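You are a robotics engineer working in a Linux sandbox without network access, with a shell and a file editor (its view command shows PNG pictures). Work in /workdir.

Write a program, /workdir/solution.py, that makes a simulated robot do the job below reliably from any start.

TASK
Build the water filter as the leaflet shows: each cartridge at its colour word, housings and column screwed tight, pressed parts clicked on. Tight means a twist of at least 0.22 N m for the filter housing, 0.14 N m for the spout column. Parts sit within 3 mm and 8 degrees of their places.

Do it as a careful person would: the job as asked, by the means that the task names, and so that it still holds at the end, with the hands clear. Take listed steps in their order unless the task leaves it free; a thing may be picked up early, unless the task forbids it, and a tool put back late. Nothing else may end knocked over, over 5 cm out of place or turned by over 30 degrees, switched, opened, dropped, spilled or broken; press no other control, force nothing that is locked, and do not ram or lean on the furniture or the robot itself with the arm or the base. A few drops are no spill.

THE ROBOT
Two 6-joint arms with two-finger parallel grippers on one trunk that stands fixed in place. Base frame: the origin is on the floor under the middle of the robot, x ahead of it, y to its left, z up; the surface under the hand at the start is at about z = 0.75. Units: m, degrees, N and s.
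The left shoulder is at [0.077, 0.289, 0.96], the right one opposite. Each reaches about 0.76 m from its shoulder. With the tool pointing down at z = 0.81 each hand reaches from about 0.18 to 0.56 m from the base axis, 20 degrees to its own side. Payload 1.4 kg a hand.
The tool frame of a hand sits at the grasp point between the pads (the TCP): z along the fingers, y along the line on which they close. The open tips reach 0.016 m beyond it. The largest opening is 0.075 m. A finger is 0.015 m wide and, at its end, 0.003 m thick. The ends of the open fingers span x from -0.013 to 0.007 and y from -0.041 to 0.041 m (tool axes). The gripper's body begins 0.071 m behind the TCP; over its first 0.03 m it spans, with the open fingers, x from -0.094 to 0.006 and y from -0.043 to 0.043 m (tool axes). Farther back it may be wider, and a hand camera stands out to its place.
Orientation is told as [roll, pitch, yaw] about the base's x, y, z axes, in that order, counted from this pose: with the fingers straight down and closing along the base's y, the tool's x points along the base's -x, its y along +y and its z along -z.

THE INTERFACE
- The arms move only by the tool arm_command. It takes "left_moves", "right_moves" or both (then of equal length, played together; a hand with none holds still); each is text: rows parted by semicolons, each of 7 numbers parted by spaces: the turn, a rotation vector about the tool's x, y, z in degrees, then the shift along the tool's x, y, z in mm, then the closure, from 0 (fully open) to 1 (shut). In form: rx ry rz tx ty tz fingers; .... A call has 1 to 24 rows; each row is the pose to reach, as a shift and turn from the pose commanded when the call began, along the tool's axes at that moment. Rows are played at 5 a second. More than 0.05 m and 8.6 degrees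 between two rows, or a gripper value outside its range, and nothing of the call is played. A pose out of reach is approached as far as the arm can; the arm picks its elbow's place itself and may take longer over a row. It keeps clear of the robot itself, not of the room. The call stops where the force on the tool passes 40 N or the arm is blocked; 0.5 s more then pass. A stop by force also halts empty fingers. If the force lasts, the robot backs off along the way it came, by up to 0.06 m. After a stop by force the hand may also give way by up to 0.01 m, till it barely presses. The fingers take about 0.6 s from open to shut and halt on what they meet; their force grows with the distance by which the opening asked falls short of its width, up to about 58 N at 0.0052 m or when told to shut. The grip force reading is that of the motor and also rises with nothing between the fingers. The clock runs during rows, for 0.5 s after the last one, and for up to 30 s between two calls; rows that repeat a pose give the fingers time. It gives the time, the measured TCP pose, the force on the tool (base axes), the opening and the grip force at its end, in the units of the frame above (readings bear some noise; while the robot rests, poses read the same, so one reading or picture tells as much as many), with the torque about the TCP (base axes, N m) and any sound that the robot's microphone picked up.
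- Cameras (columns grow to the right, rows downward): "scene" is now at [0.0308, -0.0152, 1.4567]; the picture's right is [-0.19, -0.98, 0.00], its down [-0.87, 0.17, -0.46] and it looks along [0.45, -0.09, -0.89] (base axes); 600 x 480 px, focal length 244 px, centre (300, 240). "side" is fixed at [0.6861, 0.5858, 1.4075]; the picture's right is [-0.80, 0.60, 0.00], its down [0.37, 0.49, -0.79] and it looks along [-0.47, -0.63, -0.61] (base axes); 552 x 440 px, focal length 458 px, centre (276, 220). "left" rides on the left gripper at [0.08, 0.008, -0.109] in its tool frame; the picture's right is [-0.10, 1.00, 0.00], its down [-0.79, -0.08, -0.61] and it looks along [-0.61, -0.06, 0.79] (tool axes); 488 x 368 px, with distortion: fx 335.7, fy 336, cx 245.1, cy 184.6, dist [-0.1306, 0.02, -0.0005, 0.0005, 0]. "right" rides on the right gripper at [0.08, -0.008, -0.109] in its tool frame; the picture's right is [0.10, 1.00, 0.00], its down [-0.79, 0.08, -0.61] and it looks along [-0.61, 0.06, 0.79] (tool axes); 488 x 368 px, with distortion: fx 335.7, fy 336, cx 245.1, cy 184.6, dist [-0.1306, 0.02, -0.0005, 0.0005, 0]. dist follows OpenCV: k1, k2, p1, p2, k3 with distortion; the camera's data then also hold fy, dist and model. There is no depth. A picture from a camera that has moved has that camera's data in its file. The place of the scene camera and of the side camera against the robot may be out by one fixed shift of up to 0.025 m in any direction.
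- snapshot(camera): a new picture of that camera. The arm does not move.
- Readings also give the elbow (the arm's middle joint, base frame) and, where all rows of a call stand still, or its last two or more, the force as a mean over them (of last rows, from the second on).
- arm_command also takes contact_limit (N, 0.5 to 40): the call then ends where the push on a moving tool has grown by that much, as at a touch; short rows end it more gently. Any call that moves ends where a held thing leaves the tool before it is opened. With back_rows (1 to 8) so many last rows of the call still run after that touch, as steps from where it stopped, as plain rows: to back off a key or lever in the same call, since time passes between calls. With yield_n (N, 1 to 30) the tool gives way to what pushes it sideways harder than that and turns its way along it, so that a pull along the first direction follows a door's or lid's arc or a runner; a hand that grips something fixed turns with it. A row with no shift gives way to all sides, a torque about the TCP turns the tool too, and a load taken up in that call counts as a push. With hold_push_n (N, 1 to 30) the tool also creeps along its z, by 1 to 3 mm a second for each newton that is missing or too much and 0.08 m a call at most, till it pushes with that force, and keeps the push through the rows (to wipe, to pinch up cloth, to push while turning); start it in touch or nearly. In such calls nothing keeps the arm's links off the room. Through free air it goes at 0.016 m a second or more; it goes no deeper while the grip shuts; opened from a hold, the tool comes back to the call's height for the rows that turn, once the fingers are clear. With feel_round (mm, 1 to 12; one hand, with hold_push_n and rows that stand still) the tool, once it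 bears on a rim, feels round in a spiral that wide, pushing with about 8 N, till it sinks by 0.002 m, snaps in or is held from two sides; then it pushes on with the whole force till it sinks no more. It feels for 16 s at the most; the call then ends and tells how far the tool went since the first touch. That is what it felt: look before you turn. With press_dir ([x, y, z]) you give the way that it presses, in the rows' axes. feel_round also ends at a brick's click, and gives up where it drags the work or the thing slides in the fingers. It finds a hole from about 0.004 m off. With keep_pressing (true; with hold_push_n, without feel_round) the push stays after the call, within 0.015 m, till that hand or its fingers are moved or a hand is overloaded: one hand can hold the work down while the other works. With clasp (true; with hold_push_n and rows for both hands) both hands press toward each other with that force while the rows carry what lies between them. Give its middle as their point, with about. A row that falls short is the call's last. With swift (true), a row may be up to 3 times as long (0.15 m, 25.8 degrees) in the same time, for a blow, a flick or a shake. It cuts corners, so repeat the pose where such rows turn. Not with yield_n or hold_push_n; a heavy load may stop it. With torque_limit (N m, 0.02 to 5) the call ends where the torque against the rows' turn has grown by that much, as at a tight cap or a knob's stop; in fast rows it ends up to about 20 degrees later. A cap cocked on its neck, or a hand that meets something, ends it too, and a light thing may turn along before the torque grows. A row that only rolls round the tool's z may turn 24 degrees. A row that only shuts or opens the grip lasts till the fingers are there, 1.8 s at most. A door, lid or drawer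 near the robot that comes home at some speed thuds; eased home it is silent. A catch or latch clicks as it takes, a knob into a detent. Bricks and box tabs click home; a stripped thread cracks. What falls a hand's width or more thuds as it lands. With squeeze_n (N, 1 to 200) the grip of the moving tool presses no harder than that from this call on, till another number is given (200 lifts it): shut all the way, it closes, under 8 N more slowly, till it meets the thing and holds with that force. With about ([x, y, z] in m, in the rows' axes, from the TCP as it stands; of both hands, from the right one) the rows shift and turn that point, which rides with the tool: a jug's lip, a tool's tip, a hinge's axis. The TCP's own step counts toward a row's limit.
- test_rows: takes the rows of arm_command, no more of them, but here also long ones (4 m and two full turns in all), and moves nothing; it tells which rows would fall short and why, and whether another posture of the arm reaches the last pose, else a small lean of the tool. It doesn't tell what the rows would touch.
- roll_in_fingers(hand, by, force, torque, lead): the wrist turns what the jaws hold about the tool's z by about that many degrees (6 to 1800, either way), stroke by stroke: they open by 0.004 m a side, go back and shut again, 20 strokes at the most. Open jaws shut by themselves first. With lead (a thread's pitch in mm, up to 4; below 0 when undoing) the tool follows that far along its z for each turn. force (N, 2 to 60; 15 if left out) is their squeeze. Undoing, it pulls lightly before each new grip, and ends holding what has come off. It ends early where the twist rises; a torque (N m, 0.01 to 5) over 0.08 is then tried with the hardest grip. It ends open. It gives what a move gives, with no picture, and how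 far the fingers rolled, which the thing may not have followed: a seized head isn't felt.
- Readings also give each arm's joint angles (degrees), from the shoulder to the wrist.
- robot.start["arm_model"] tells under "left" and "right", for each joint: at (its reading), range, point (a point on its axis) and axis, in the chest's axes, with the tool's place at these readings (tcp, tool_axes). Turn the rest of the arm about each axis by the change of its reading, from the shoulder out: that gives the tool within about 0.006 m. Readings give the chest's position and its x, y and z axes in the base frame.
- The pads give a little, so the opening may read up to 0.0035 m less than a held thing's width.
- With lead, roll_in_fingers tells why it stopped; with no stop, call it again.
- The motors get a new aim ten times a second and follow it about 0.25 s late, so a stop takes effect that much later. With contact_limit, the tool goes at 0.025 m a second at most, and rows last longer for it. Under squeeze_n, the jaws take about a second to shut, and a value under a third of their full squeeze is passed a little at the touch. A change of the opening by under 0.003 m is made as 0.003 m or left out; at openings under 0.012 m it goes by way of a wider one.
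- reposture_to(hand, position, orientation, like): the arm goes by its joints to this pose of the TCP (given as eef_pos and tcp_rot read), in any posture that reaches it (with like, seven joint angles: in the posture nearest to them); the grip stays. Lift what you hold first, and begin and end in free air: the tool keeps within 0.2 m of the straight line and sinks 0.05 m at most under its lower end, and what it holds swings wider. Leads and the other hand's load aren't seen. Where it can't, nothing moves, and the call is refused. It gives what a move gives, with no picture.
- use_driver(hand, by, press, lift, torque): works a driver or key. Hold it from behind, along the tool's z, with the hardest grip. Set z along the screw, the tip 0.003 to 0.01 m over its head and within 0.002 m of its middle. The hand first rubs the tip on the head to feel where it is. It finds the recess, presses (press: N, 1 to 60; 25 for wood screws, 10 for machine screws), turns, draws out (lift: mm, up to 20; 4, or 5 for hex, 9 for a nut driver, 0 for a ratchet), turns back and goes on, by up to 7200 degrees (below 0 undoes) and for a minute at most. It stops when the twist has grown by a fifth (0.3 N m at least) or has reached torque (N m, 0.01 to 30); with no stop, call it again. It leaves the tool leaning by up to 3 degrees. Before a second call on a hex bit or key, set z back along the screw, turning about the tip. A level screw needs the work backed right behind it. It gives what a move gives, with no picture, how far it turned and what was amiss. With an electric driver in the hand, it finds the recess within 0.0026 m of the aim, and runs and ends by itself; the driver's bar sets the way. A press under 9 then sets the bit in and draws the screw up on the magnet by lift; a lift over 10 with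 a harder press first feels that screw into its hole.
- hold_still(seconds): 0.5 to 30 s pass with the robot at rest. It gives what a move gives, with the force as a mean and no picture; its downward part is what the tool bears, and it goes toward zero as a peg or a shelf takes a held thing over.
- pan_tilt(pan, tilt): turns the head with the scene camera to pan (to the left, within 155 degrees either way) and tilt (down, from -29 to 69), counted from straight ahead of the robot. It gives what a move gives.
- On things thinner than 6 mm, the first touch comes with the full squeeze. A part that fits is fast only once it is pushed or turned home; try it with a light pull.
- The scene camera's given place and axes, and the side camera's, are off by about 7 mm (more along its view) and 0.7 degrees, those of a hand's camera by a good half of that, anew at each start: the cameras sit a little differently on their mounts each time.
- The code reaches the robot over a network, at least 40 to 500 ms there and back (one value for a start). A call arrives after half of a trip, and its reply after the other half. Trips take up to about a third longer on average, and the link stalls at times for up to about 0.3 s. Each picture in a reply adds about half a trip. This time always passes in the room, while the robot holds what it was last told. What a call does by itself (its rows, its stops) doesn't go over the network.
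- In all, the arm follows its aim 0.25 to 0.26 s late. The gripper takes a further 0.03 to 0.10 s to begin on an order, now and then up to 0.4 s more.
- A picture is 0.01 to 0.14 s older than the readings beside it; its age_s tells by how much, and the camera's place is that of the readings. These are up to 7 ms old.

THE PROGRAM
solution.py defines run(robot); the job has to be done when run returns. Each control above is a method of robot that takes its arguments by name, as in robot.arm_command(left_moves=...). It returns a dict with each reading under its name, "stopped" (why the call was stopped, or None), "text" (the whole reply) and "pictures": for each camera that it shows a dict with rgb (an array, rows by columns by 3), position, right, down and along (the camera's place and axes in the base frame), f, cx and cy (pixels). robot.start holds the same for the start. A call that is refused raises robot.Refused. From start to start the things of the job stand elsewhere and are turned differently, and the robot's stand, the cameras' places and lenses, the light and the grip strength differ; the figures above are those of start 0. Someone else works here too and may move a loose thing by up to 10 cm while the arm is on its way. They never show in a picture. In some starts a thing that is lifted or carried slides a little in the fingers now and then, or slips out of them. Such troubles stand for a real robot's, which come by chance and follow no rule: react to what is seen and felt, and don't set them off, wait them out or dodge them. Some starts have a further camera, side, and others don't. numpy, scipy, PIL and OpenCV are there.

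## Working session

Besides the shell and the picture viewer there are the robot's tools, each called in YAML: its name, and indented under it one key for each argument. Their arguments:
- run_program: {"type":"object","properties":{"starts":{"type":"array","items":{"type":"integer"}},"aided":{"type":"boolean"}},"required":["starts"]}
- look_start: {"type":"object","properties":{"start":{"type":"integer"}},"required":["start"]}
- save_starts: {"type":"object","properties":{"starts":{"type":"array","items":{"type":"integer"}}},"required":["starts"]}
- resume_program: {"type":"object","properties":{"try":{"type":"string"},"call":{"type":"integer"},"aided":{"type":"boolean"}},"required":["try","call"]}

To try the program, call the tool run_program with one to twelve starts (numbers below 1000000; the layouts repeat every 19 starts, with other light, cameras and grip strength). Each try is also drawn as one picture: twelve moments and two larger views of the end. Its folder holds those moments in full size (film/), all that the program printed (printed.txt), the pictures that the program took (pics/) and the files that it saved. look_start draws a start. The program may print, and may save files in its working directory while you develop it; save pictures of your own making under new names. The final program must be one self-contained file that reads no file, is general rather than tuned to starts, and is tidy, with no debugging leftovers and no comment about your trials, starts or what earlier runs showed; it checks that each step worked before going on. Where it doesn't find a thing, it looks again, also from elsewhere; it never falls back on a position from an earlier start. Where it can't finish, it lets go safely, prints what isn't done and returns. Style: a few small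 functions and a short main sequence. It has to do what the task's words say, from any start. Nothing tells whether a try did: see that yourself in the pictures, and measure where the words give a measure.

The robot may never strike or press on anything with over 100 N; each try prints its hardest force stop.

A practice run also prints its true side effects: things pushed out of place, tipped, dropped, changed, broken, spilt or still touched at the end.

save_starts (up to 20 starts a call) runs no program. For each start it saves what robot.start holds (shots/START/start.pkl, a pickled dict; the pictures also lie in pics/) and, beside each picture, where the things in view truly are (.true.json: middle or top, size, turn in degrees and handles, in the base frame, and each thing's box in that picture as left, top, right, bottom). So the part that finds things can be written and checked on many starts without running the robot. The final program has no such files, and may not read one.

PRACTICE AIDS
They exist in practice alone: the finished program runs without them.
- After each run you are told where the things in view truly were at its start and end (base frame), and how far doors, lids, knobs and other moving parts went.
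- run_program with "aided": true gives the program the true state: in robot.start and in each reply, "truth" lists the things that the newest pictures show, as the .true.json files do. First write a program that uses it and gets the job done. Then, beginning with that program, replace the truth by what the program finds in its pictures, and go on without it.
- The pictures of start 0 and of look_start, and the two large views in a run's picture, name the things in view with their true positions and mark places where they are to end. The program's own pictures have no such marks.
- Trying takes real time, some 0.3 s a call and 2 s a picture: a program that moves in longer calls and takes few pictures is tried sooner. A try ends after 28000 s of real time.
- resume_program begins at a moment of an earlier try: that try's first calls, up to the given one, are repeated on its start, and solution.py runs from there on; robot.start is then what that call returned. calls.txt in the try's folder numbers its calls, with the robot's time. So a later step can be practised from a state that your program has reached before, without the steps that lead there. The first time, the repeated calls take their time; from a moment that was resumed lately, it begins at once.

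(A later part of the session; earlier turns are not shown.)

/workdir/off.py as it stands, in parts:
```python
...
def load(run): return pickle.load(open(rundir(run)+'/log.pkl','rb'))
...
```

```bash
cd /workdir && for r in 023_start38 023_start42 023_start45 023_start47; do echo $r; grep -E "^(MARK|END)|MISHAP" runs/$r/dev.txt | awk '{printf "%s %s %s | ", $1=="MARK"?"":$1, $3, $6}'; echo; done; cat runs/024_start57/dev.txt | tail -5; ls runs/024_start57 runs/024_start58; cat t12.py; cat p3.py; cat lay.py; python3 lay.py | head -40
```

```text
023_start38
 t=179 seal |  t=266 housing |  t=408 column |  t=565 knob | MISHAP knob click | MISHAP knob go | MISHAP knob click | MISHAP knob go | MISHAP knob go |  t=961 spout | MISHAP spout click | MISHAP spout click | MISHAP fingers spout | MISHAP fingers spout | MISHAP fingers spout | MISHAP fingers spout | END t=1172  | 
023_start42
 t=162 seal | MISHAP seal lie | MISHAP seal be | MISHAP seal lie | MISHAP seal lie | END t=937  | 
023_start45
 t=145 seal |  t=214 housing | MISHAP housing go | MISHAP housing go |  t=580 column |  t=714 knob |  t=784 spout | END t=824  | 
023_start47
MISHAP base seen | MISHAP base found | MISHAP base found | MISHAP base found | MISHAP base found | MISHAP base found | END t=1036  | 
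  cal 5 True [ 0.1  0.1 -0.1  0.8  0.2  0. ]
  found housing 0.52 [412. 310. 754.] 0
  found housing 0.39 [507. 214. 754.] 0
  found housing 0.37 [393. 124. 754.] 0
  found orange cartridge 0.42 [286. 302. 754.] 0
runs/024_start57:
dev.txt
pics
printed.txt
solution.py

runs/024_start58:
calls.txt
dev.txt
film
film.png
log.pkl
pics
printed.txt
solution.py
from off import *
for run in sorted(glob.glob('runs/02[2-9]_*/log.pkl')):
    run=run.split('/')[1];L=[l for l in load(run) if l[0] in('call','snap')];out=[]
    for i,l in enumerate(L):
        if l[0]=='call' and l[3].get('squeeze_n')==8 and L[i+1][0]=='call':
            s='left' if 'left_moves' in l[3] else 'right';a,b=l[4],L[i+1][4]
            sn=[x for x in L[:i] if x[0]=='snap'][-1];v=mkview(sn);T=v.fits[-1][2]
            G=v.rig.tool(s,inverse(inv(Rig.ROOT[s])@frame(Rotation.from_euler('xyz',a[s+'_tcp_rot'],degrees=True).as_matrix()@DOWN,a[s+'_eef_pos'])))
            tip=carry(G,np.array([(6.5,0,16),(-6,0,16)])*MM)[:,2].min()
            tr=min((t for t in v.truth if 'seal' in t['name']),key=lambda t:norm(np.array(t['centre'][:2])-T[:2,3]))
            nx=[x for x in L[i:] if x[0]=='snap'][0][3]['fits']
            out.append('w%.1f rose %.0f F%.0f tip %.1f (fit %.1f true %.0f t%d y%.0f)'%(a[s+'_width']*1000,(b[s+'_eef_pos'][2]-a[s+'_eef_pos'][2])*1000,b[s+'_ft_force'][2],tip*1000,T[2,3]*1000,tr['centre'][2]*1000-2,tr['tilt'],a[s+'_tcp_rot'][2]))
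    print(run,*out,sep='\n   ')
from off import *
NAME={'filter housing':'housing','mineral cartridge':'orange cartridge','carbon cartridge':'black cartridge','sediment cartridge':'white cartridge','cartridge cap':'cap','flow limiter':'limiter','housing seal':'seal','inlet elbow':'elbow'}
class Fake:
    def __init__(s,st): s.start=st
def layout(s):
    T={}
    for f in glob.glob(f'shots/{s}/pics/*.true.json'):
        for t in json.load(open(f))['things']: T[(t['name'],tuple(t['centre']))]=t
    b=Bench(Fake(pickle.load(open(f'shots/{s}/start.pkl','rb'))));pass
    for t in T.values():
        if t['name']=='filter base': b.rig.x[48:]=*t['centre'][:2],rad(t['yaw'])
        elif t['name'] in NAME: b.things.append(Thing(NAME[t['name']],flat(*t['centre'][:2],.759 if 'seal' in t['name'] else .754,np.pi)))
    el=[t for t in b.things if t.kind=='elbow'][0];el.local[0,3]+=.007;p=el.local[:3,3]
    for k,d in(('strainer',(-.015,.065)),('knob',(-.011,-.069)),('column',(.1225,-.017)),('spout',(.098,-.141))): b.things.append(Thing(k,flat(p[0]+d[0],p[1]+d[1],.754,np.pi)))
    return b
if __name__=='__main__':
  for s in map(int,sys.argv[1:]):
    b=layout(s);t0=time.time();out=[]
    for kind,place in leaflet(b.rig):
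        seat=flat(*place+UP*PARTS[kind].seat*MM,-np.pi/2);txt=kind[:3]
        for _ in range(3):
            things=[t for t in b.things if t.kind==kind and not t.mounted];target=seat_site(b,things[0],seat)
            thing=min(things,key=lambda thing:min(plan(b,grips(kind),Site(b,thing,thing.pose()),target).cost,20)+30*apart(thing.pose(),target.T))
            total,(_,hand,grip,poses),direct=plan_transfer(b,thing,target)
            if total==np.inf: txt+=' !!!INF';break
            txt+=' %s%s l%d %s c%.0f'%('' if direct else 'RELAY ',hand.side[0],round(grip.level*1000),about(poses[1]@grip.frame).replace(' ',''),total)
            if kind not in('seal','spout') and not b.on_base(thing.pose()[:3,3]): b.vacant.append(thing.pose()[:3,3])
            thing.put(poses[1])
            if direct: break
        thing.put(b.rig.base()@seat);thing.mounted=True
        if kind in THREADS:
            try: h,g,T,span=plan_strokes(b,thing);txt+=' [%s l%d %s %d]'%(h.side[0],round(g.level*1000),about(T@g.frame).replace(' ',''),span)
            except Mishap: txt+=' [!!!]'
        if kind=='seal':
            c=[plan(b,PINCHES,Site(b,thing,thing.pose()@flat(0,0,0,a),.035,keyed=True)) for a in rad([0,45,90,135])];w=max(c,key=lambda p:p.cost);txt+=' (%.0f %s)'%(w.cost,w.grip and about(w.poses[0]@w.grip.frame)[:3])
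        out.append(txt)
    print('S%d %.0fs'%(s,time.time()-t0),'; '.join(out))
import json,glob,pickle,numpy as np
for s in range(19):
    T={}
    for f in glob.glob(f'shots/{s}/pics/*.true.json'):
        for t in json.load(open(f))['things']:
            T[(t['name'],tuple(t['centre']))]=t
    st=pickle.load(open(f'shots/{s}/start.pkl','rb'))
    print('S',s,'side' in st['pictures'],st.get('head pan, tilt'),st['left_eef_pos'],st['left_tcp_rot'],st['right_eef_pos'],st['right_tcp_rot'],st['chest position'],st['pictures']['left']['f'],st['pictures']['left']['rgb'].shape)
    print('    '+' '.join(f"{k[0].split()[0][:4]}{k[0].split()[-1][:3]}({int(k[1][0]*1000)},{int(k[1][1]*1000)}"+(f",y{int(T[k]['yaw'])}" if k[0] in('filter base','inlet elbow') else '')+(f",z{int(k[1][2]*1000)}" if k[0] in('filter base',) else '')+(f",t{T[k]['tilt']}" if T[k]['tilt'] else '')+")" for k in sorted(T)))
S 0 True [-11.2, 62.9] [0.3214, 0.0993, 0.9799] [-1.1, -0.9, -0.1] [0.2944, -0.1566, 0.9985] [0.5, 0.0, 0.0] [0.0001, -0.0, 0.9599] 335.7 (368, 488, 3)
    carbcar(300,115) cartcap(205,115) cartcap(205,205) cartcap(205,295) filtbas(350,-90,y-90,z776) filthou(400,115) filthou(425,299) filthou(519,199) flowlim(308,-281) houssea(384,-475,t12) houssea(384,-273,t8) houssea(411,-383) inleelb(220,-345,y-91) minecar(300,295) sedicar(300,205) spoucol(304,-325)
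S 1 True None [0.2832, 0.4344, 1.0081] [0.4, 0.1, 0.0] [0.2411, -0.4888, 1.0042] [-0.6, -0.2, -0.3] [0.0001, -0.0, 0.9598] 335.7 (368, 488, 3)
    carbcar(493,63) cartcap(392,239) cartcap(395,149) cartcap(398,59) filtbas(550,-140,y-90,z776) filthou(590,157) filthou(593,67) filthou(609,269) flowlim(486,-336) houssea(586,-528) houssea(590,-348) houssea(664,-197) inleelb(397,-399,y-91) inlestr(391,-334) minecar(486,243) sedicar(490,153)
S 2 True None [0.2921, 0.4171, 0.9769] [0.8, 0.5, 0.1] [0.3417, -0.1988, 0.9789] [0.8, -0.5, 0.1] [-0.0001, -0.0, 0.9601] 335.7 (368, 488, 3)
    carbcar(450,65) cartcap(355,65) cartcap(355,155) cartcap(355,245) filtbas(500,-140,y-90,z776) filthou(527,238) filthou(550,65) filthou(658,180) flowlim(450,-335) houssea(545,-550,t10) houssea(555,-435) houssea(555,-345) inleelb(363,-400,y-90) inlestr(355,-335) minecar(450,245) sedicar(450,155)
S 3 True None [0.3169, 0.1155, 0.9791] [0.2, -0.9, 0.0] [0.3405, -0.2014, 0.9791] [1.0, -0.7, -0.1] [-0.0002, -0.0, 0.96] 335.7 (368, 488, 3)
    carbcar(410,126) cartcap(315,133) cartcap(322,223) cartcap(328,313) filtbas(450,-90,y-90,z776) filthou(510,119) filthou(516,209) filthou(523,299) flowlim(400,-285) houssea(505,-385) houssea(505,-295) houssea(518,-474) inleelb(313,-350,y-90) inlestr(305,-285) minecar(423,306) sedicar(400,254)
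S 4 True None [0.3049, 0.1392, 0.979] [-0.2, -0.6, -0.2] [0.3017, -0.1404, 0.9789] [0.8, 0.0, 0.2] [0.0, 0.0, 0.9598] 335.7 (368, 488, 3)
    carbcar(400,165) cartcap(305,165) cartcap(305,255) cartcap(305,345) filtbas(450,-40,y-90,z776) filthou(500,165) filthou(500,255) filthou(623,341) flowlim(400,-235) houssea(505,-425) houssea(505,-335) houssea(505,-245) inleelb(313,-300,y-90) inlestr(305,-235) minecar(400,345) sedicar(390,289)
S 5 True None [0.2911, 0.1656, 1.0088] [0.9, 0.1, -0.2] [0.265, -0.058, 1.0153] [0.7, -0.1, 0.7] [-0.0001, -0.0001, 0.9599] 335.7 (368, 488, 3)
    carbcar(296,213) cartcap(201,218) cartcap(205,308) cartcap(210,398) filtbas(387,-32,y3,z776) filthou(395,208) filthou(400,298) filthou(428,479) flowlim(300,-185) houssea(378,-204,t8) houssea(405,-375) houssea(405,-285) inleelb(213,-250,y-90) minecar(305,393) sedicar(300,303) spoucol(269,-251)
S 6 True [-21.4, 60.0] [0.3031, 0.3875, 0.9767] [0.8, 1.1, 0.3] [0.3527, -0.3007, 0.9787] [0.5, -0.5, 0.7] [-0.0, -0.0001, 0.9599] 335.7 (368, 488, 3)
    carbcar(400,15) cartcap(305,15) cartcap(305,105) cartcap(305,195) filtbas(450,-190,y-90,z776) filthou(489,184) filthou(500,15) filthou(617,101) flowlim(384,-384) houssea(463,-371,t8) houssea(489,-596) houssea(489,-484) inleelb(297,-450,y-90) inlestr(289,-385) minecar(400,195) sedicar(400,105)
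S 7 True None [0.2876, 0.4227, 0.9753] [0.9, 0.7, 0.3] [0.2293, -0.5006, 0.9773] [-0.5, 0.4, -0.2] [-0.0, 0.0, 0.9599] 335.7 (368, 488, 3)
    carbcar(484,74) cartcap(389,83) cartcap(398,172) cartcap(406,262) filtbas(552,-147,y-89,z776) filthou(583,64) filthou(592,222) filthou(712,237) flowlim(500,-335) houssea(605,-435) houssea(623,-350,t12) houssea(645,-523,t2) inleelb(413,-400,y-90) inlestr(405,-335) minecar(501,253) sedicar(492,163)
S 8 True None [0.279, 0.4363, 0.9756] [0.7, 0.8, 0.2] [0.3238, -0.2219, 0.979] [0.6, 0.4, 0.0] [-0.0, 0.0001, 0.9599] 335.7 (368, 488, 3)
    carbcar(450,115) cartcap(355,115) cartcap(355,205) cartcap(355,295) filtbas(511,-94,y-87,z776) filthou(529,266) filthou(550,115) filthou(675,263) flowlim(450,-285) houssea(555,-385) houssea(572,-488,t8) houssea(589,-303,t1) inleelb(363,-350,y-90) inlestr(355,-285) minecar(450,295) sedicar(417,236)
S 9 True None [0.2515, 0.4769, 0.9763] [0.5, 0.1, 0.3] [0.2732, -0.4455, 0.9761] [-0.3, 0.1, -0.2] [-0.0, 0.0001, 0.96] 335.7 (368, 488, 3)
    carbcar(450,215) cartcap(355,215) cartcap(355,305) cartcap(355,395) filtbas(500,10,y-90,z776) filthou(550,215) filthou(550,305) filthou(703,366) flowlim(450,-185) houssea(509,-184,t8) houssea(555,-285) houssea(583,-379,t1) inleelb(363,-250,y-90) inlestr(355,-185) minecar(450,395) sedicar(442,338)
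S 10 True None [0.2928, 0.4171, 0.9763] [0.9, 0.5, 0.3] [0.3102, -0.2439, 0.9791] [0.7, -0.4, 0.1] [0.0001, 0.0001, 0.9599] 335.7 (368, 488, 3)
    carbcar(368,80) cartcap(274,89) cartcap(283,179) cartcap(292,268) filtbas(450,-140,y-90,z776) filthou(468,70) filthou(477,159) filthou(605,211) flowlim(398,-337) houssea(513,-413,t8) houssea(541,-323,t2) houssea(542,-528,t1) inleelb(314,-405,y-87) inlestr(303,-341) minecar(387,259) sedicar(378,169)
S 11 True [-5.9, 65.9] [0.3012, 0.1505, 0.9788] [0.0, -0.9, -0.2] [0.311, -0.3036, 0.9799] [-0.6, -1.7, 0.0] [-0.0001, -0.0, 0.9599] 335.7 (368, 488, 3)
    carbcar(266,162) cartcap(171,165) cartcap(173,255) cartcap(175,344) filtbas(350,-40,y-90,z776) filthou(366,160) filthou(368,250) filthou(487,331) flowlim(300,-235) houssea(405,-335) houssea(425,-246,t1) houssea(438,-418,t1) inleelb(213,-300,y-90) inlestr(205,-235) minecar(270,342) sedicar(268,252)
S 12 True [3.0, 59.5] [0.294, 0.1581, 0.9794] [-0.8, -0.2, 0.0] [0.3106, -0.1175, 0.9785] [0.5, 0.3, 0.2] [-0.0, 0.0001, 0.9601] 335.7 (368, 488, 3)
    carbcar(425,160) cartcap(329,250) cartcap(329,340) cartcap(330,160) filtbas(455,-44,y-90,z776) filthou(461,484) filthou(524,251) filthou(525,161) flowlim(400,-235) houssea(461,-219,t11) houssea(480,-428,t12) houssea(521,-334) inleelb(313,-300,y-90) inlestr(305,-235) minecar(424,340) sedicar(424,250)
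S 13 True None [0.2754, 0.4431, 0.9764] [-0.2, 0.9, 0.1] [0.2467, -0.4788, 0.9772] [0.0, 0.2, -0.3] [-0.0001, 0.0001, 0.96] 335.7 (368, 488, 3)
    carbcar(500,115) cartcap(405,115) cartcap(405,205) cartcap(405,295) filtbas(550,-90,y-90,z776) filthou(600,115) filthou(706,204) filthou(743,346) flowlim(485,-282) houssea(552,-286,t8) houssea(556,-471,t11) houssea(589,-382) inleelb(397,-346,y-90) inlestr(390,-281) minecar(500,295) sedicar(500,205)
S 14 True None [0.2548, 0.4701, 0.9769] [0.0, 0.3, 0.1] [0.2703, -0.455, 0.9768] [-0.6, 0.6, -0.2] [-0.0002, 0.0001, 0.9598] 335.7 (368, 488, 3)
    carbcar(450,165) cartcap(355,165) cartcap(355,255) cartcap(355,345) filtbas(500,-40,y-90,z776) filthou(544,462) filthou(550,165) filthou(550,255) flowlim(450,-235) houssea(534,-444,t8) houssea(566,-281,t8) houssea(619,-135) inleelb(363,-300,y-90) inlestr(355,-235) minecar(450,345) sedicar(450,255)
S 15 True None [0.2994, 0.1471, 0.9789] [-0.8, -0.3, -0.2] [0.2975, -0.1506, 0.9786] [0.8, -0.1, 0.0] [-0.0, -0.0, 0.96] 335.7 (368, 488, 3)
    carbcar(353,165) cartcap(251,341) cartcap(254,251) cartcap(258,161) filtbas(400,-40,y-90,z776) filthou(421,355) filthou(449,259) filthou(453,169) flowlim(316,-231) houssea(421,-238) houssea(425,-328) houssea(428,-418) inleelb(231,-299,y-88) inlestr(221,-235) minecar(345,345) sedicar(349,255)
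S 16 True None [0.2669, 0.4531, 0.9758] [0.8, 0.5, 0.3] [0.3088, -0.13, 0.98] [1.4, -1.0, 0.3] [0.0002, -0.0, 0.96] 335.7 (368, 488, 3)
    carbcar(483,248) cartcap(300,159) cartcap(390,156) cartcap(480,153) filtbas(462,-44,y-88,z776) filthou(307,354) filthou(487,348) filthou(625,292) flowlim(400,-235) houssea(474,-431,t10) houssea(495,-332) houssea(505,-245) inleelb(313,-300,y-90) inlestr(305,-235) minecar(303,254) sedicar(393,251)
S 17 True None [0.2527, 0.4751, 0.9769] [0.1, -0.1, 0.2] [0.3035, -0.1394, 0.9789] [1.0, -0.4, 0.2] [-0.0002, -0.0001, 0.96] 335.7 (368, 488, 3)
    carbcar(400,165) cartcap(305,165) cartcap(305,255) cartcap(305,345) filtbas(450,-40,y-90,z776) filthou(486,316) filthou(500,165) filthou(592,348) flowlim(400,-235) houssea(478,-381,t13) houssea(497,-216,t12) houssea(562,-132) inleelb(313,-300,y-90) inlestr(305,-235) minecar(400,345) sedicar(400,255)
S 18 True None [0.2889, 0.4198, 0.9772] [0.0, 0.3, 0.3] [0.3443, -0.1991, 0.9786] [-0.4, -0.8, 0.0] [-0.0001, 0.0, 0.96] 335.7 (368, 488, 3)
    carbcar(428,62) cartcap(330,240) cartcap(331,150) cartcap(333,60) filtbas(500,-140,y-90,z776) filthou(506,244) filthou(526,153) filthou(528,63) flowlim(427,-335) houssea(512,-529,t13) houssea(565,-355,t1) houssea(611,-219) inleelb(339,-399,y-91) inlestr(332,-334) minecar(425,242) sedicar(426,152)
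```

```bash
cd /workdir && grep -vE "^  (cal|found)" runs/024_start68/dev.txt | cut -c1-170 | sed -n '95,200p'
```

```text
      static 6 2.9 0.5 [0.3, 0.2, -4.0]  None None
      static 9 5.9 0.52 [1.4, 0.2, -3.0]  None None
      static 12 8.7 0.53 [0.2, -0.1, -5.1]  None None
      static 16 13.4 0.43 [0.4, -0.4, -4.6]  None None
      static 20 18.0 0.33 [1.4, -0.5, -5.0]  None None
      static 25 21.8 0.54 [0.2, 0.5, -5.3]  None None
      static 30 25.2 0.84 [3.0, 0.8, -1.0]  None None
      static 36 31.6 0.75 [0.6, -0.3, -3.8]  None None
      static 42 38.8 0.5 [0.3, -0.3, 0.4]  None None
      static 50 46.0 0.69 [2.6, 1.9, -0.9]  None None
    base True [-0.   0.5  0.7]
    #222 fit column  q 0.47 seen 1.00 [-0.1 -0.   0. ] [-0.6  0.  -0.1] z 779.9
MARK 222 t=531 step 0 knob cpu 102
  plan knob [ 195. -376.  754.] 0.7 right direct p10 y1 p10 y79 level 5
    #224 fit knob  q 0.01 seen 1.00 [-0.  0.  0.] [-0.3 -0.7 -0.3] z 753.4
  NOT THERE
  plan knob [ 191. -372.  754.] 0.7 right direct p10 y1 p10 y79 level 5
    #230 fit knob  q 0.01 seen 1.00 [ 0.  0. -0.] [-4.5  3.3 -0.1] z 753.6
  NOT THERE
  MISSING knob 0.13 [ 192.5 -373.5  753.7]
  plan knob [ 190. -374.  754.] 0.8 right direct p10 y15 p10 y79 level 5
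    #288 fit knob  q 0.01 seen 1.00 [-0. -0. -0.] [-14.7  -4.1   0.4] z 754.1
  NOT THERE
  MISSING knob 0.08 [ 191.  -378.   753.7]
  plan knob [ 192. -352.  754.] 5.3 right direct p-10 y-7 p-10 y-26 level 5
    #348 fit knob  q 0.12 seen 0.91 [-0. -0. -0.] [ -3.6 -17.5   0.1] z 753.8
  NOT THERE
  MISSING knob 0.10 [ 182.  -384.   753.7]
  MISSING knob 0.09 [ 189.5 -373.5  753.7]
  plan knob [ 180. -386.  754.] 1.9 right direct p0 y25 p0 y-41 level 5
    #463 fit knob  q 0.07 seen 1.00 [-0. -0. -0.] [10.  10.3  1. ] z 754.7
  NOT THERE
   #466 1071s   {'right hand out of reach, approached as far as the arm can': "row 11 (row 11: the arm would meet the robot's body; short by 0.001 m and 3.0 degrees)"}
END 473 t=1079 cpu 114
```

View /workdir/runs/024_start68/film.png

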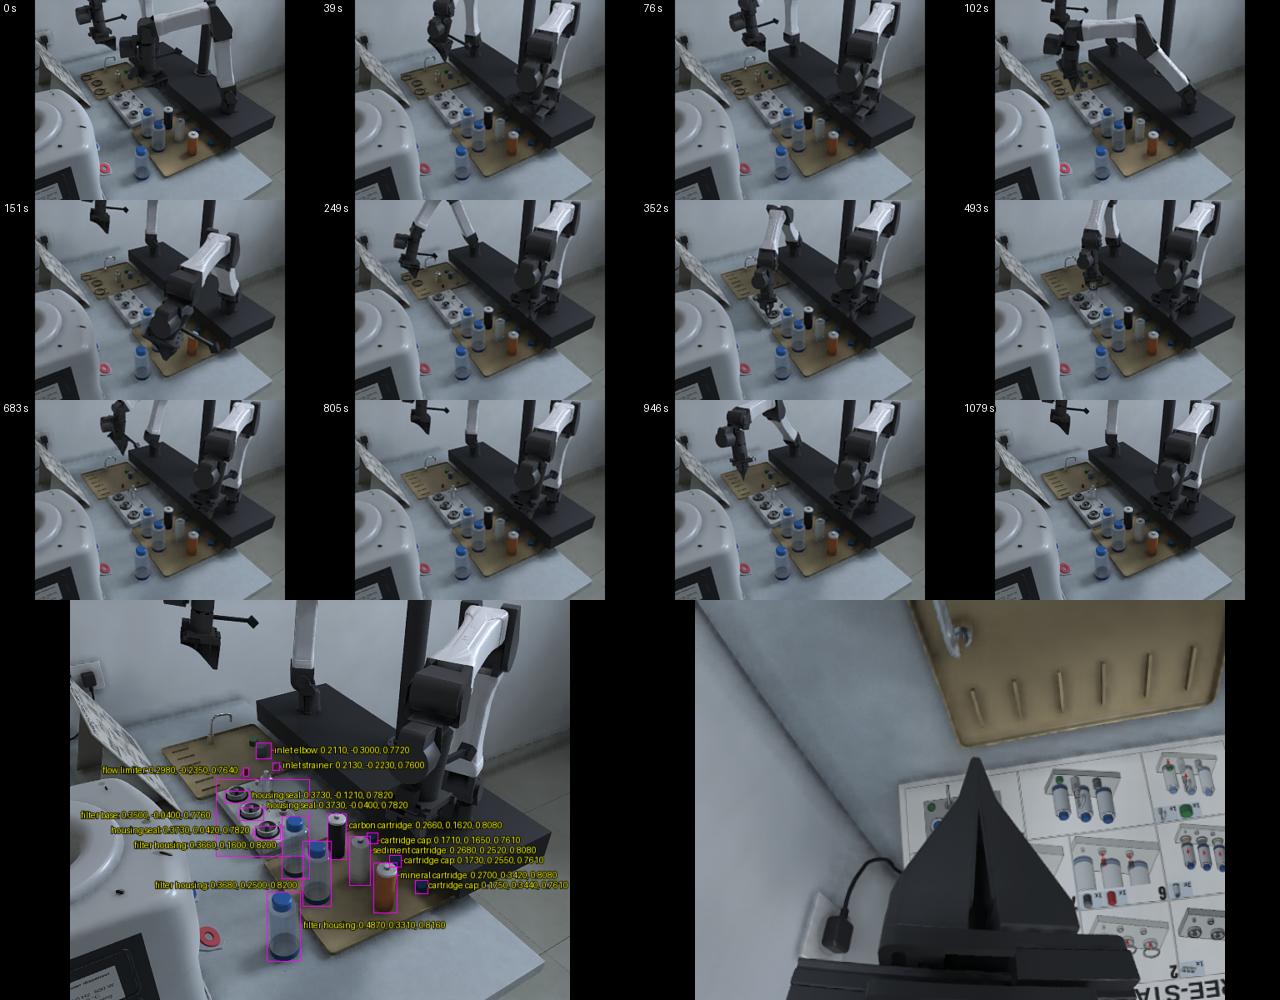

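```bash
cd /workdir && cat > t13.py <<'E'
from off import *
run=sys.argv[1];last={}
for l in load(run):
    if l[0]=='snap':
        for t in l[3]['truth']:
            if any(k in t['name'] for k in sys.argv[2:]):
                s=(tuple(t['centre']),t['tilt'])
                if last.get(t['name'],(0,0))[0]!=s: print(l[1],'(prev seen %s)'%last.get(t['name'],(0,0))[1],t['name'],s)
                last[t['name']]=(s,l[1])
E
python3 t13.py 024_start68 strainer limiter elbow; grep -vE "^  (cal|found)" runs/024_start68/dev.txt | cut -c1-170 | sed -n '1,60p'; python3 t12.py | tail -40
```

```text
3 (prev seen 0) inlet strainer ((0.205, -0.235, 0.764), 0)
3 (prev seen 0) flow limiter ((0.3, -0.235, 0.764), 0)
3 (prev seen 0) inlet elbow ((0.213, -0.3, 0.772), 0)
87 (prev seen 81) inlet strainer ((0.214, -0.223, 0.76), 90)
87 (prev seen 81) flow limiter ((0.297, -0.234, 0.764), 0)
87 (prev seen 81) inlet elbow ((0.211, -0.299, 0.772), 0)
110 (prev seen 104) inlet strainer ((0.213, -0.223, 0.76), 90)
110 (prev seen 104) flow limiter ((0.298, -0.235, 0.764), 0)
110 (prev seen 104) inlet elbow ((0.211, -0.3, 0.772), 0)
  find_base right True [ 0.3 -0. ] True
  find_base left True [ 0.3 -0. ] True
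MARK 78 t=155 step 0 seal cpu 95
  plan seal [ 412. -250.  759.] 0.0 right direct p20 y8 p20 y31 level -1
    #81 fit seal  q 0.69 seen 0.94 [ 0.5 -1.9 -0.2] [-1.4 -0.2  2.3] z 761.0
   at grasp [ 0.   0.3 -0.   0.3 -0.1 -0.3]
   width 4.9 of 4.3
    #87 fit seal held q 0.73 seen 0.78 [-3.6  2.8  0. ] [-1.3  0.3  2.6] z 816.5
    base True [ 0.2 -0.1 -0.7]
    VAR lay (0, 0)
    release [-0.5  0.7  0.  -2.5 -1.8 19.1]
    truth (18, [0.779, 0.803])
    base True [-0.1  1.   1.3]
    seal flat 0.92 hang 0.97 300
    pinch left p20 y-60
    VAR pinch (10, 8)
    width 7.8 [ 0.3  0.2 -0.   2.1 -0.7 -1.1] (1, [0.78, 0.786])
    width 7.8 [ 0.4  0.2  0.1  1.3 -0.2 -2.4] (1, [0.78, 0.786])
    base True [-0.1 -0.7 -0.1]
    seal flat 0.95 hang 0.58 180
MARK 101 t=240 step 0 seal cpu 97
  plan seal [ 390. -344.  759.] 0.0 right direct p20 y-7 p20 y41 level -1
    #104 fit seal  q 0.71 seen 0.97 [ 0.2  0.4 -0. ] [-4.4  4.3  2.2] z 760.9
   at grasp [-0.   0.   0.   0.   0.1 -0.2]
   width 4.7 of 4.3
    #110 fit seal held q 0.77 seen 0.68 [-3.8  0.4  0.7] [ 0.7 -0.7  4.4] z 813.8
    base True [ 0.2 -1.  -1. ]
    VAR lay (10, 3)
    release [ 9.7 -0.2  0.3  1.4  0.4 14.5]
    truth (21, [0.779, 0.805])
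    base True [-0.3  1.6  1.9]
    seal flat 0.49 hang 0.94 210
    pinch right p20 y30
    VAR pinch (3, 12)
    width 8.3 [-0.4  0.3  0.   2.5  2.3  0.7] (14, [0.779, 0.799])
    width 8.3 [-0.4  0.2  0.1  1.2  2.  -1.4] (14, [0.779, 0.799])
    base True [0.  0.  0.3]
    seal flat 0.76 hang 0.90 225
    pinch right p20 y45
    VAR pinch (6, 18)
    width 9.9 [-0.5  0.3 -0.   1.1  1.  -1.1] (12, [0.78, 0.798])
    width 8.1 [-0.6  0.4  0.1 -0.1  0.5 -4.6] (3, [0.78, 0.788])
    base True [ 0.2 -1.4 -1. ]
    seal flat 0.96 hang 0.55 255
MARK 129 t=310 step 0 seal cpu 98
  plan seal [ 424. -428.  759.] 0.0 right direct p20 y-19 p20 y49 level -1
    #131 fit seal  q 0.75 seen 0.97 [-0.3 -1.8  0.2] [-5.6  1.2  3.5] z 762.2
   at grasp [ 0.2 -0.1  0.1  0.4 -0.2 -0.3]
   width 4.4 of 4.3
    #137 fit seal held q 0.71 seen 0.78 [-1.4  0.3 -0.2] [-0.2  1.   1.9] z 811.9
    base True [-0.2 -0.7 -1.2]
    VAR lay (7, 3)
    release [ 6.6  0.2 -0.4 -0.6 -0.7 15.2]
    truth (17, [0.777, 0.804])
    base True [-0.2 -0.4  0.6]
    seal flat 0.41 hang 0.92 60
    pinch right p20 y59
    VAR pinch (10, 8)
    width 8.1 [ 0.1  0.4 -1.2  1.3 -1.2 -0.7] (14, [0.778, 0.8])
    width 8.1 [ 0.1  0.3 -1.3  0.7 -2.  -2.5] (13, [0.778, 0.8])
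022_start4
   w5.1 rose 16 F-4 tip 756.7 (fit 761.5 true 761 t0 y8)
   w3.2 rose 26 F-1 tip 760.5 (fit 762.1 true 761 t0 y-1)
   w4.5 rose 22 F-2 tip 759.3 (fit 762.2 true 761 t0 y-12)
023_start38
   w3.6 rose 27 F-1 tip 755.8 (fit 759.2 true 758 t8 y5)
023_start42
   w5.1 rose 16 F-4 tip 756.6 (fit 761.4 true 761 t0 y8)
   w4.3 rose 24 F-0 tip 773.7 (fit 771.8 true 771 t11 y-19)
   w4.6 rose 24 F-1 tip 768.2 (fit 766.5 true 767 t6 y-11)
023_start45
   w2.9 rose 25 F-1 tip 763.7 (fit 762.0 true 760 t12 y-7)
023_start47
024_start58
   w4.4 rose 23 F-1 tip 758.3 (fit 761.5 true 761 t0 y-2)
   w3.7 rose 21 F-2 tip 748.4 (fit 750.6 true 750 t0 y28)
   w4.1 rose 24 F0 tip 778.5 (fit 779.9 true 780 t0 y32)
   w11.9 rose 1 F-1 tip 756.4 (fit 762.3 true 761 t0 y-34)
   w4.4 rose 8 F-4 tip 758.3 (fit 762.2 true 761 t0 y-5)
024_start61
   w5.0 rose 15 F-3 tip 756.8 (fit 761.1 true 761 t0 y8)
   w3.2 rose 25 F-0 tip 759.3 (fit 763.5 true 761 t0 y-16)
   w3.3 rose 24 F-0 tip 760.3 (fit 761.9 true 761 t0 y-11)
024_start65
   w0.0 rose 0 F-1 tip 770.4 (fit 762.9 true 762 t1 y1)
   w3.7 rose 26 F-0 tip 761.5 (fit 764.3 true 762 t1 y-14)
   w4.8 rose 13 F-4 tip 756.8 (fit 760.2 true 761 t0 y-8)
   w8.2 rose 0 F-0 tip 753.1 (fit 758.2 true 758 t8 y-16)
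   w3.1 rose 24 F-1 tip 759.6 (fit 758.3 true 758 t8 y-31)
024_start66
   w3.4 rose 26 F-1 tip 758.3 (fit 759.3 true 758 t8 y12)
   w4.6 rose 23 F-1 tip 754.2 (fit 759.6 true 761 t0 y1)
   w4.2 rose 23 F-1 tip 757.8 (fit 761.8 true 762 t1 y-10)
024_start68
   w4.9 rose 19 F-1 tip 757.5 (fit 761.0 true 762 t1 y11)
   w4.7 rose 27 F-1 tip 757.5 (fit 760.9 true 761 t0 y-4)
   w4.4 rose 25 F-0 tip 759.6 (fit 762.2 true 762 t1 y-16)
```

```bash
cd /workdir && grep -h "^   #" runs/02[2-4]*/dev.txt | sed -E 's/^   #[0-9]+ [0-9]+s +//' | sed -E 's/[0-9.]+/N/g' | cut -c1-200 | sort | uniq -c | sort -rn | head -20; echo; grep -h " fit " runs/02[2-4]*/dev.txt | awk '{k=$3; h=""; for(i=1;i<=NF;i++){if($i=="held")h="-held"; if($i=="q")q=$(i+1)}; a[k h]=a[k h]" "q} END{for(k in a)print k, a[k]}' | sed 's/ 0\./ /g' | sort; cat sf.py; grep -h -A3 "seal flat" runs/024*/dev.txt | grep -E "seal flat|truth" | head -5
```

```text
     17 {'right hand out of reach, approached as far as the arm can': "row N (row N: the arm would meet the robot's body; short by N m and N degrees)"}
     10 {'heard': 'snap'}
      3 stopped in row N (right hand): the force on the tool passed its limit at N N (the reading 
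      3 stopped in row N (left hand): the held thing left the tool; the commanded pose is now the  
      3 stopped in row N (left hand): the arm was blocked; the commanded pose is now the measured  
      1 stopped in row N (right hand): the arm was blocked (hand on something outside); the comma 
      1 stopped in row N (left hand): the force on the tool passed its limit at N N (the readings 

black  56 69 57 51 20 12
black-held  67
cap  65 72 68 69 65 65 65 68 65
cap-held  48 55 56
column  48 50 58 46 49 62 49 43 51 46 43 56 48 48 45 43 53 49 58 47 42 04 26 27 18 24 21 22 23 18 29 16 20 26 23 21 25 27 21 25 05 54 52 53 49 38 46 56 55 52 31 38 41 40 56 47
column-held  23 24 38 33 36 41 33
elbow  59 50 61
elbow-held  68
housing  45 28 55 54 58 39 50 52 50 55 43 57 58 53 26 51 43 53 26 59 33 46 48
housing-held  51 54 44 47 56 51 41 27 33 30 28 32 23 42
knob  59 49 24 59 39 59 40 20 09 48 10 38 17 47 00 54 32 56 58 38 59 54 52 63 71 63 65 01 01 01 12 07
knob-held  31 35 38 47 33 33 37 36 49 43 41 49 27 27 27 24 24 26 27 12 53 27 34 26 28 37 49 37
limiter  61 62 33 58
limiter-held  41
orange  43 45 33 47 00 00
orange-held  48 52
seal  66 69 69 69 67 65 60 72 11 24 23 06 56 42 40 40 26 49 74 54 69 69 00 65 62 53 62 61 69 68 64 64 67 75 73 67 68 65 68 64 62 67 66 66 61 69 71 75
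seal-held  68 65 67 61 74 69 64 73 32 53 61 65 67 64 68 55 63 65 62 63 57 60 62 63 73 77 71
spout  37 40 27 32 35 17 29 22 38 34 23 20 43 44 43 55 56 48 51 55 37 51 59 42
spout-held  42 46 40 55 46 47 46 57
strainer  52 61 55 52
strainer-held  66
white  66 67 60 55 37 17
white-held  72
from off import *
import itertools
import off;off.fitted=lambda *a:None
def samples(runs,kind):
    out=[]
    for run in runs:
        for v in views(run):
            for k,T0,T,q,pose in v.fits:
                if k==kind and q>.15:
                    w=copy.copy(v);w.pose=pose;out.append((w,T0,T));break
    return out
def trial(S,kind,shape,verbose=False):
    R=[]
    for v,T0,T in S:
        b=benchof(v);held=norm(T[:3,3]-v.tool[:3,3])<.13 and v.hand.width<2*shape.radius+.004
        t=min([t for t in b.things if t.kind==kind],key=lambda t:norm(t.pose()[:3,3]-T[:3,3]));t.shape=shape
        T1=flat(*T[:3,3],heading(T));t.local=T1
        X,q=b.measure(v,t,spread(4,3,.008) if held else spread((.3,.3,8),(5,5,3)))
        tilt=np.degrees((inv(v.tool)@X)[:3,2]@[1,0,0]-(inv(v.tool)@T1)[:3,2]@[1,0,0])
        R.append((v.n,held,q,X[2,3]*1000,tilt))
    R=np.array(R,float);h=R[:,1]>0
    if verbose: print(R.round(2))
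    return 'loose q %.2f z %s held q %.2f tilt %s'%(R[~h,2].mean(),R[~h,3].round(1),R[h,2].mean(),R[h,4].round(1))
if __name__=='__main__':
    S=samples(['022_start4'],'knob')
    print(trial(S,'knob',PARTS['knob'].shape))
    for h1,r2,h2 in itertools.product((15,16),(10.5,11.2),(17.2,18)):
        print(h1,r2,h2,trial(S,'knob',Shape([(0,h1,12.9,GREEN),(h1,h2,r2,GREEN)])))
    seal flat 0.94 hang 0.49 240
    seal flat 0.38 hang 0.73 30
    seal flat 0.40 hang 0.94 120
    seal flat 0.24 hang 0.84 105
    seal flat 0.19 hang 0.85 105
```

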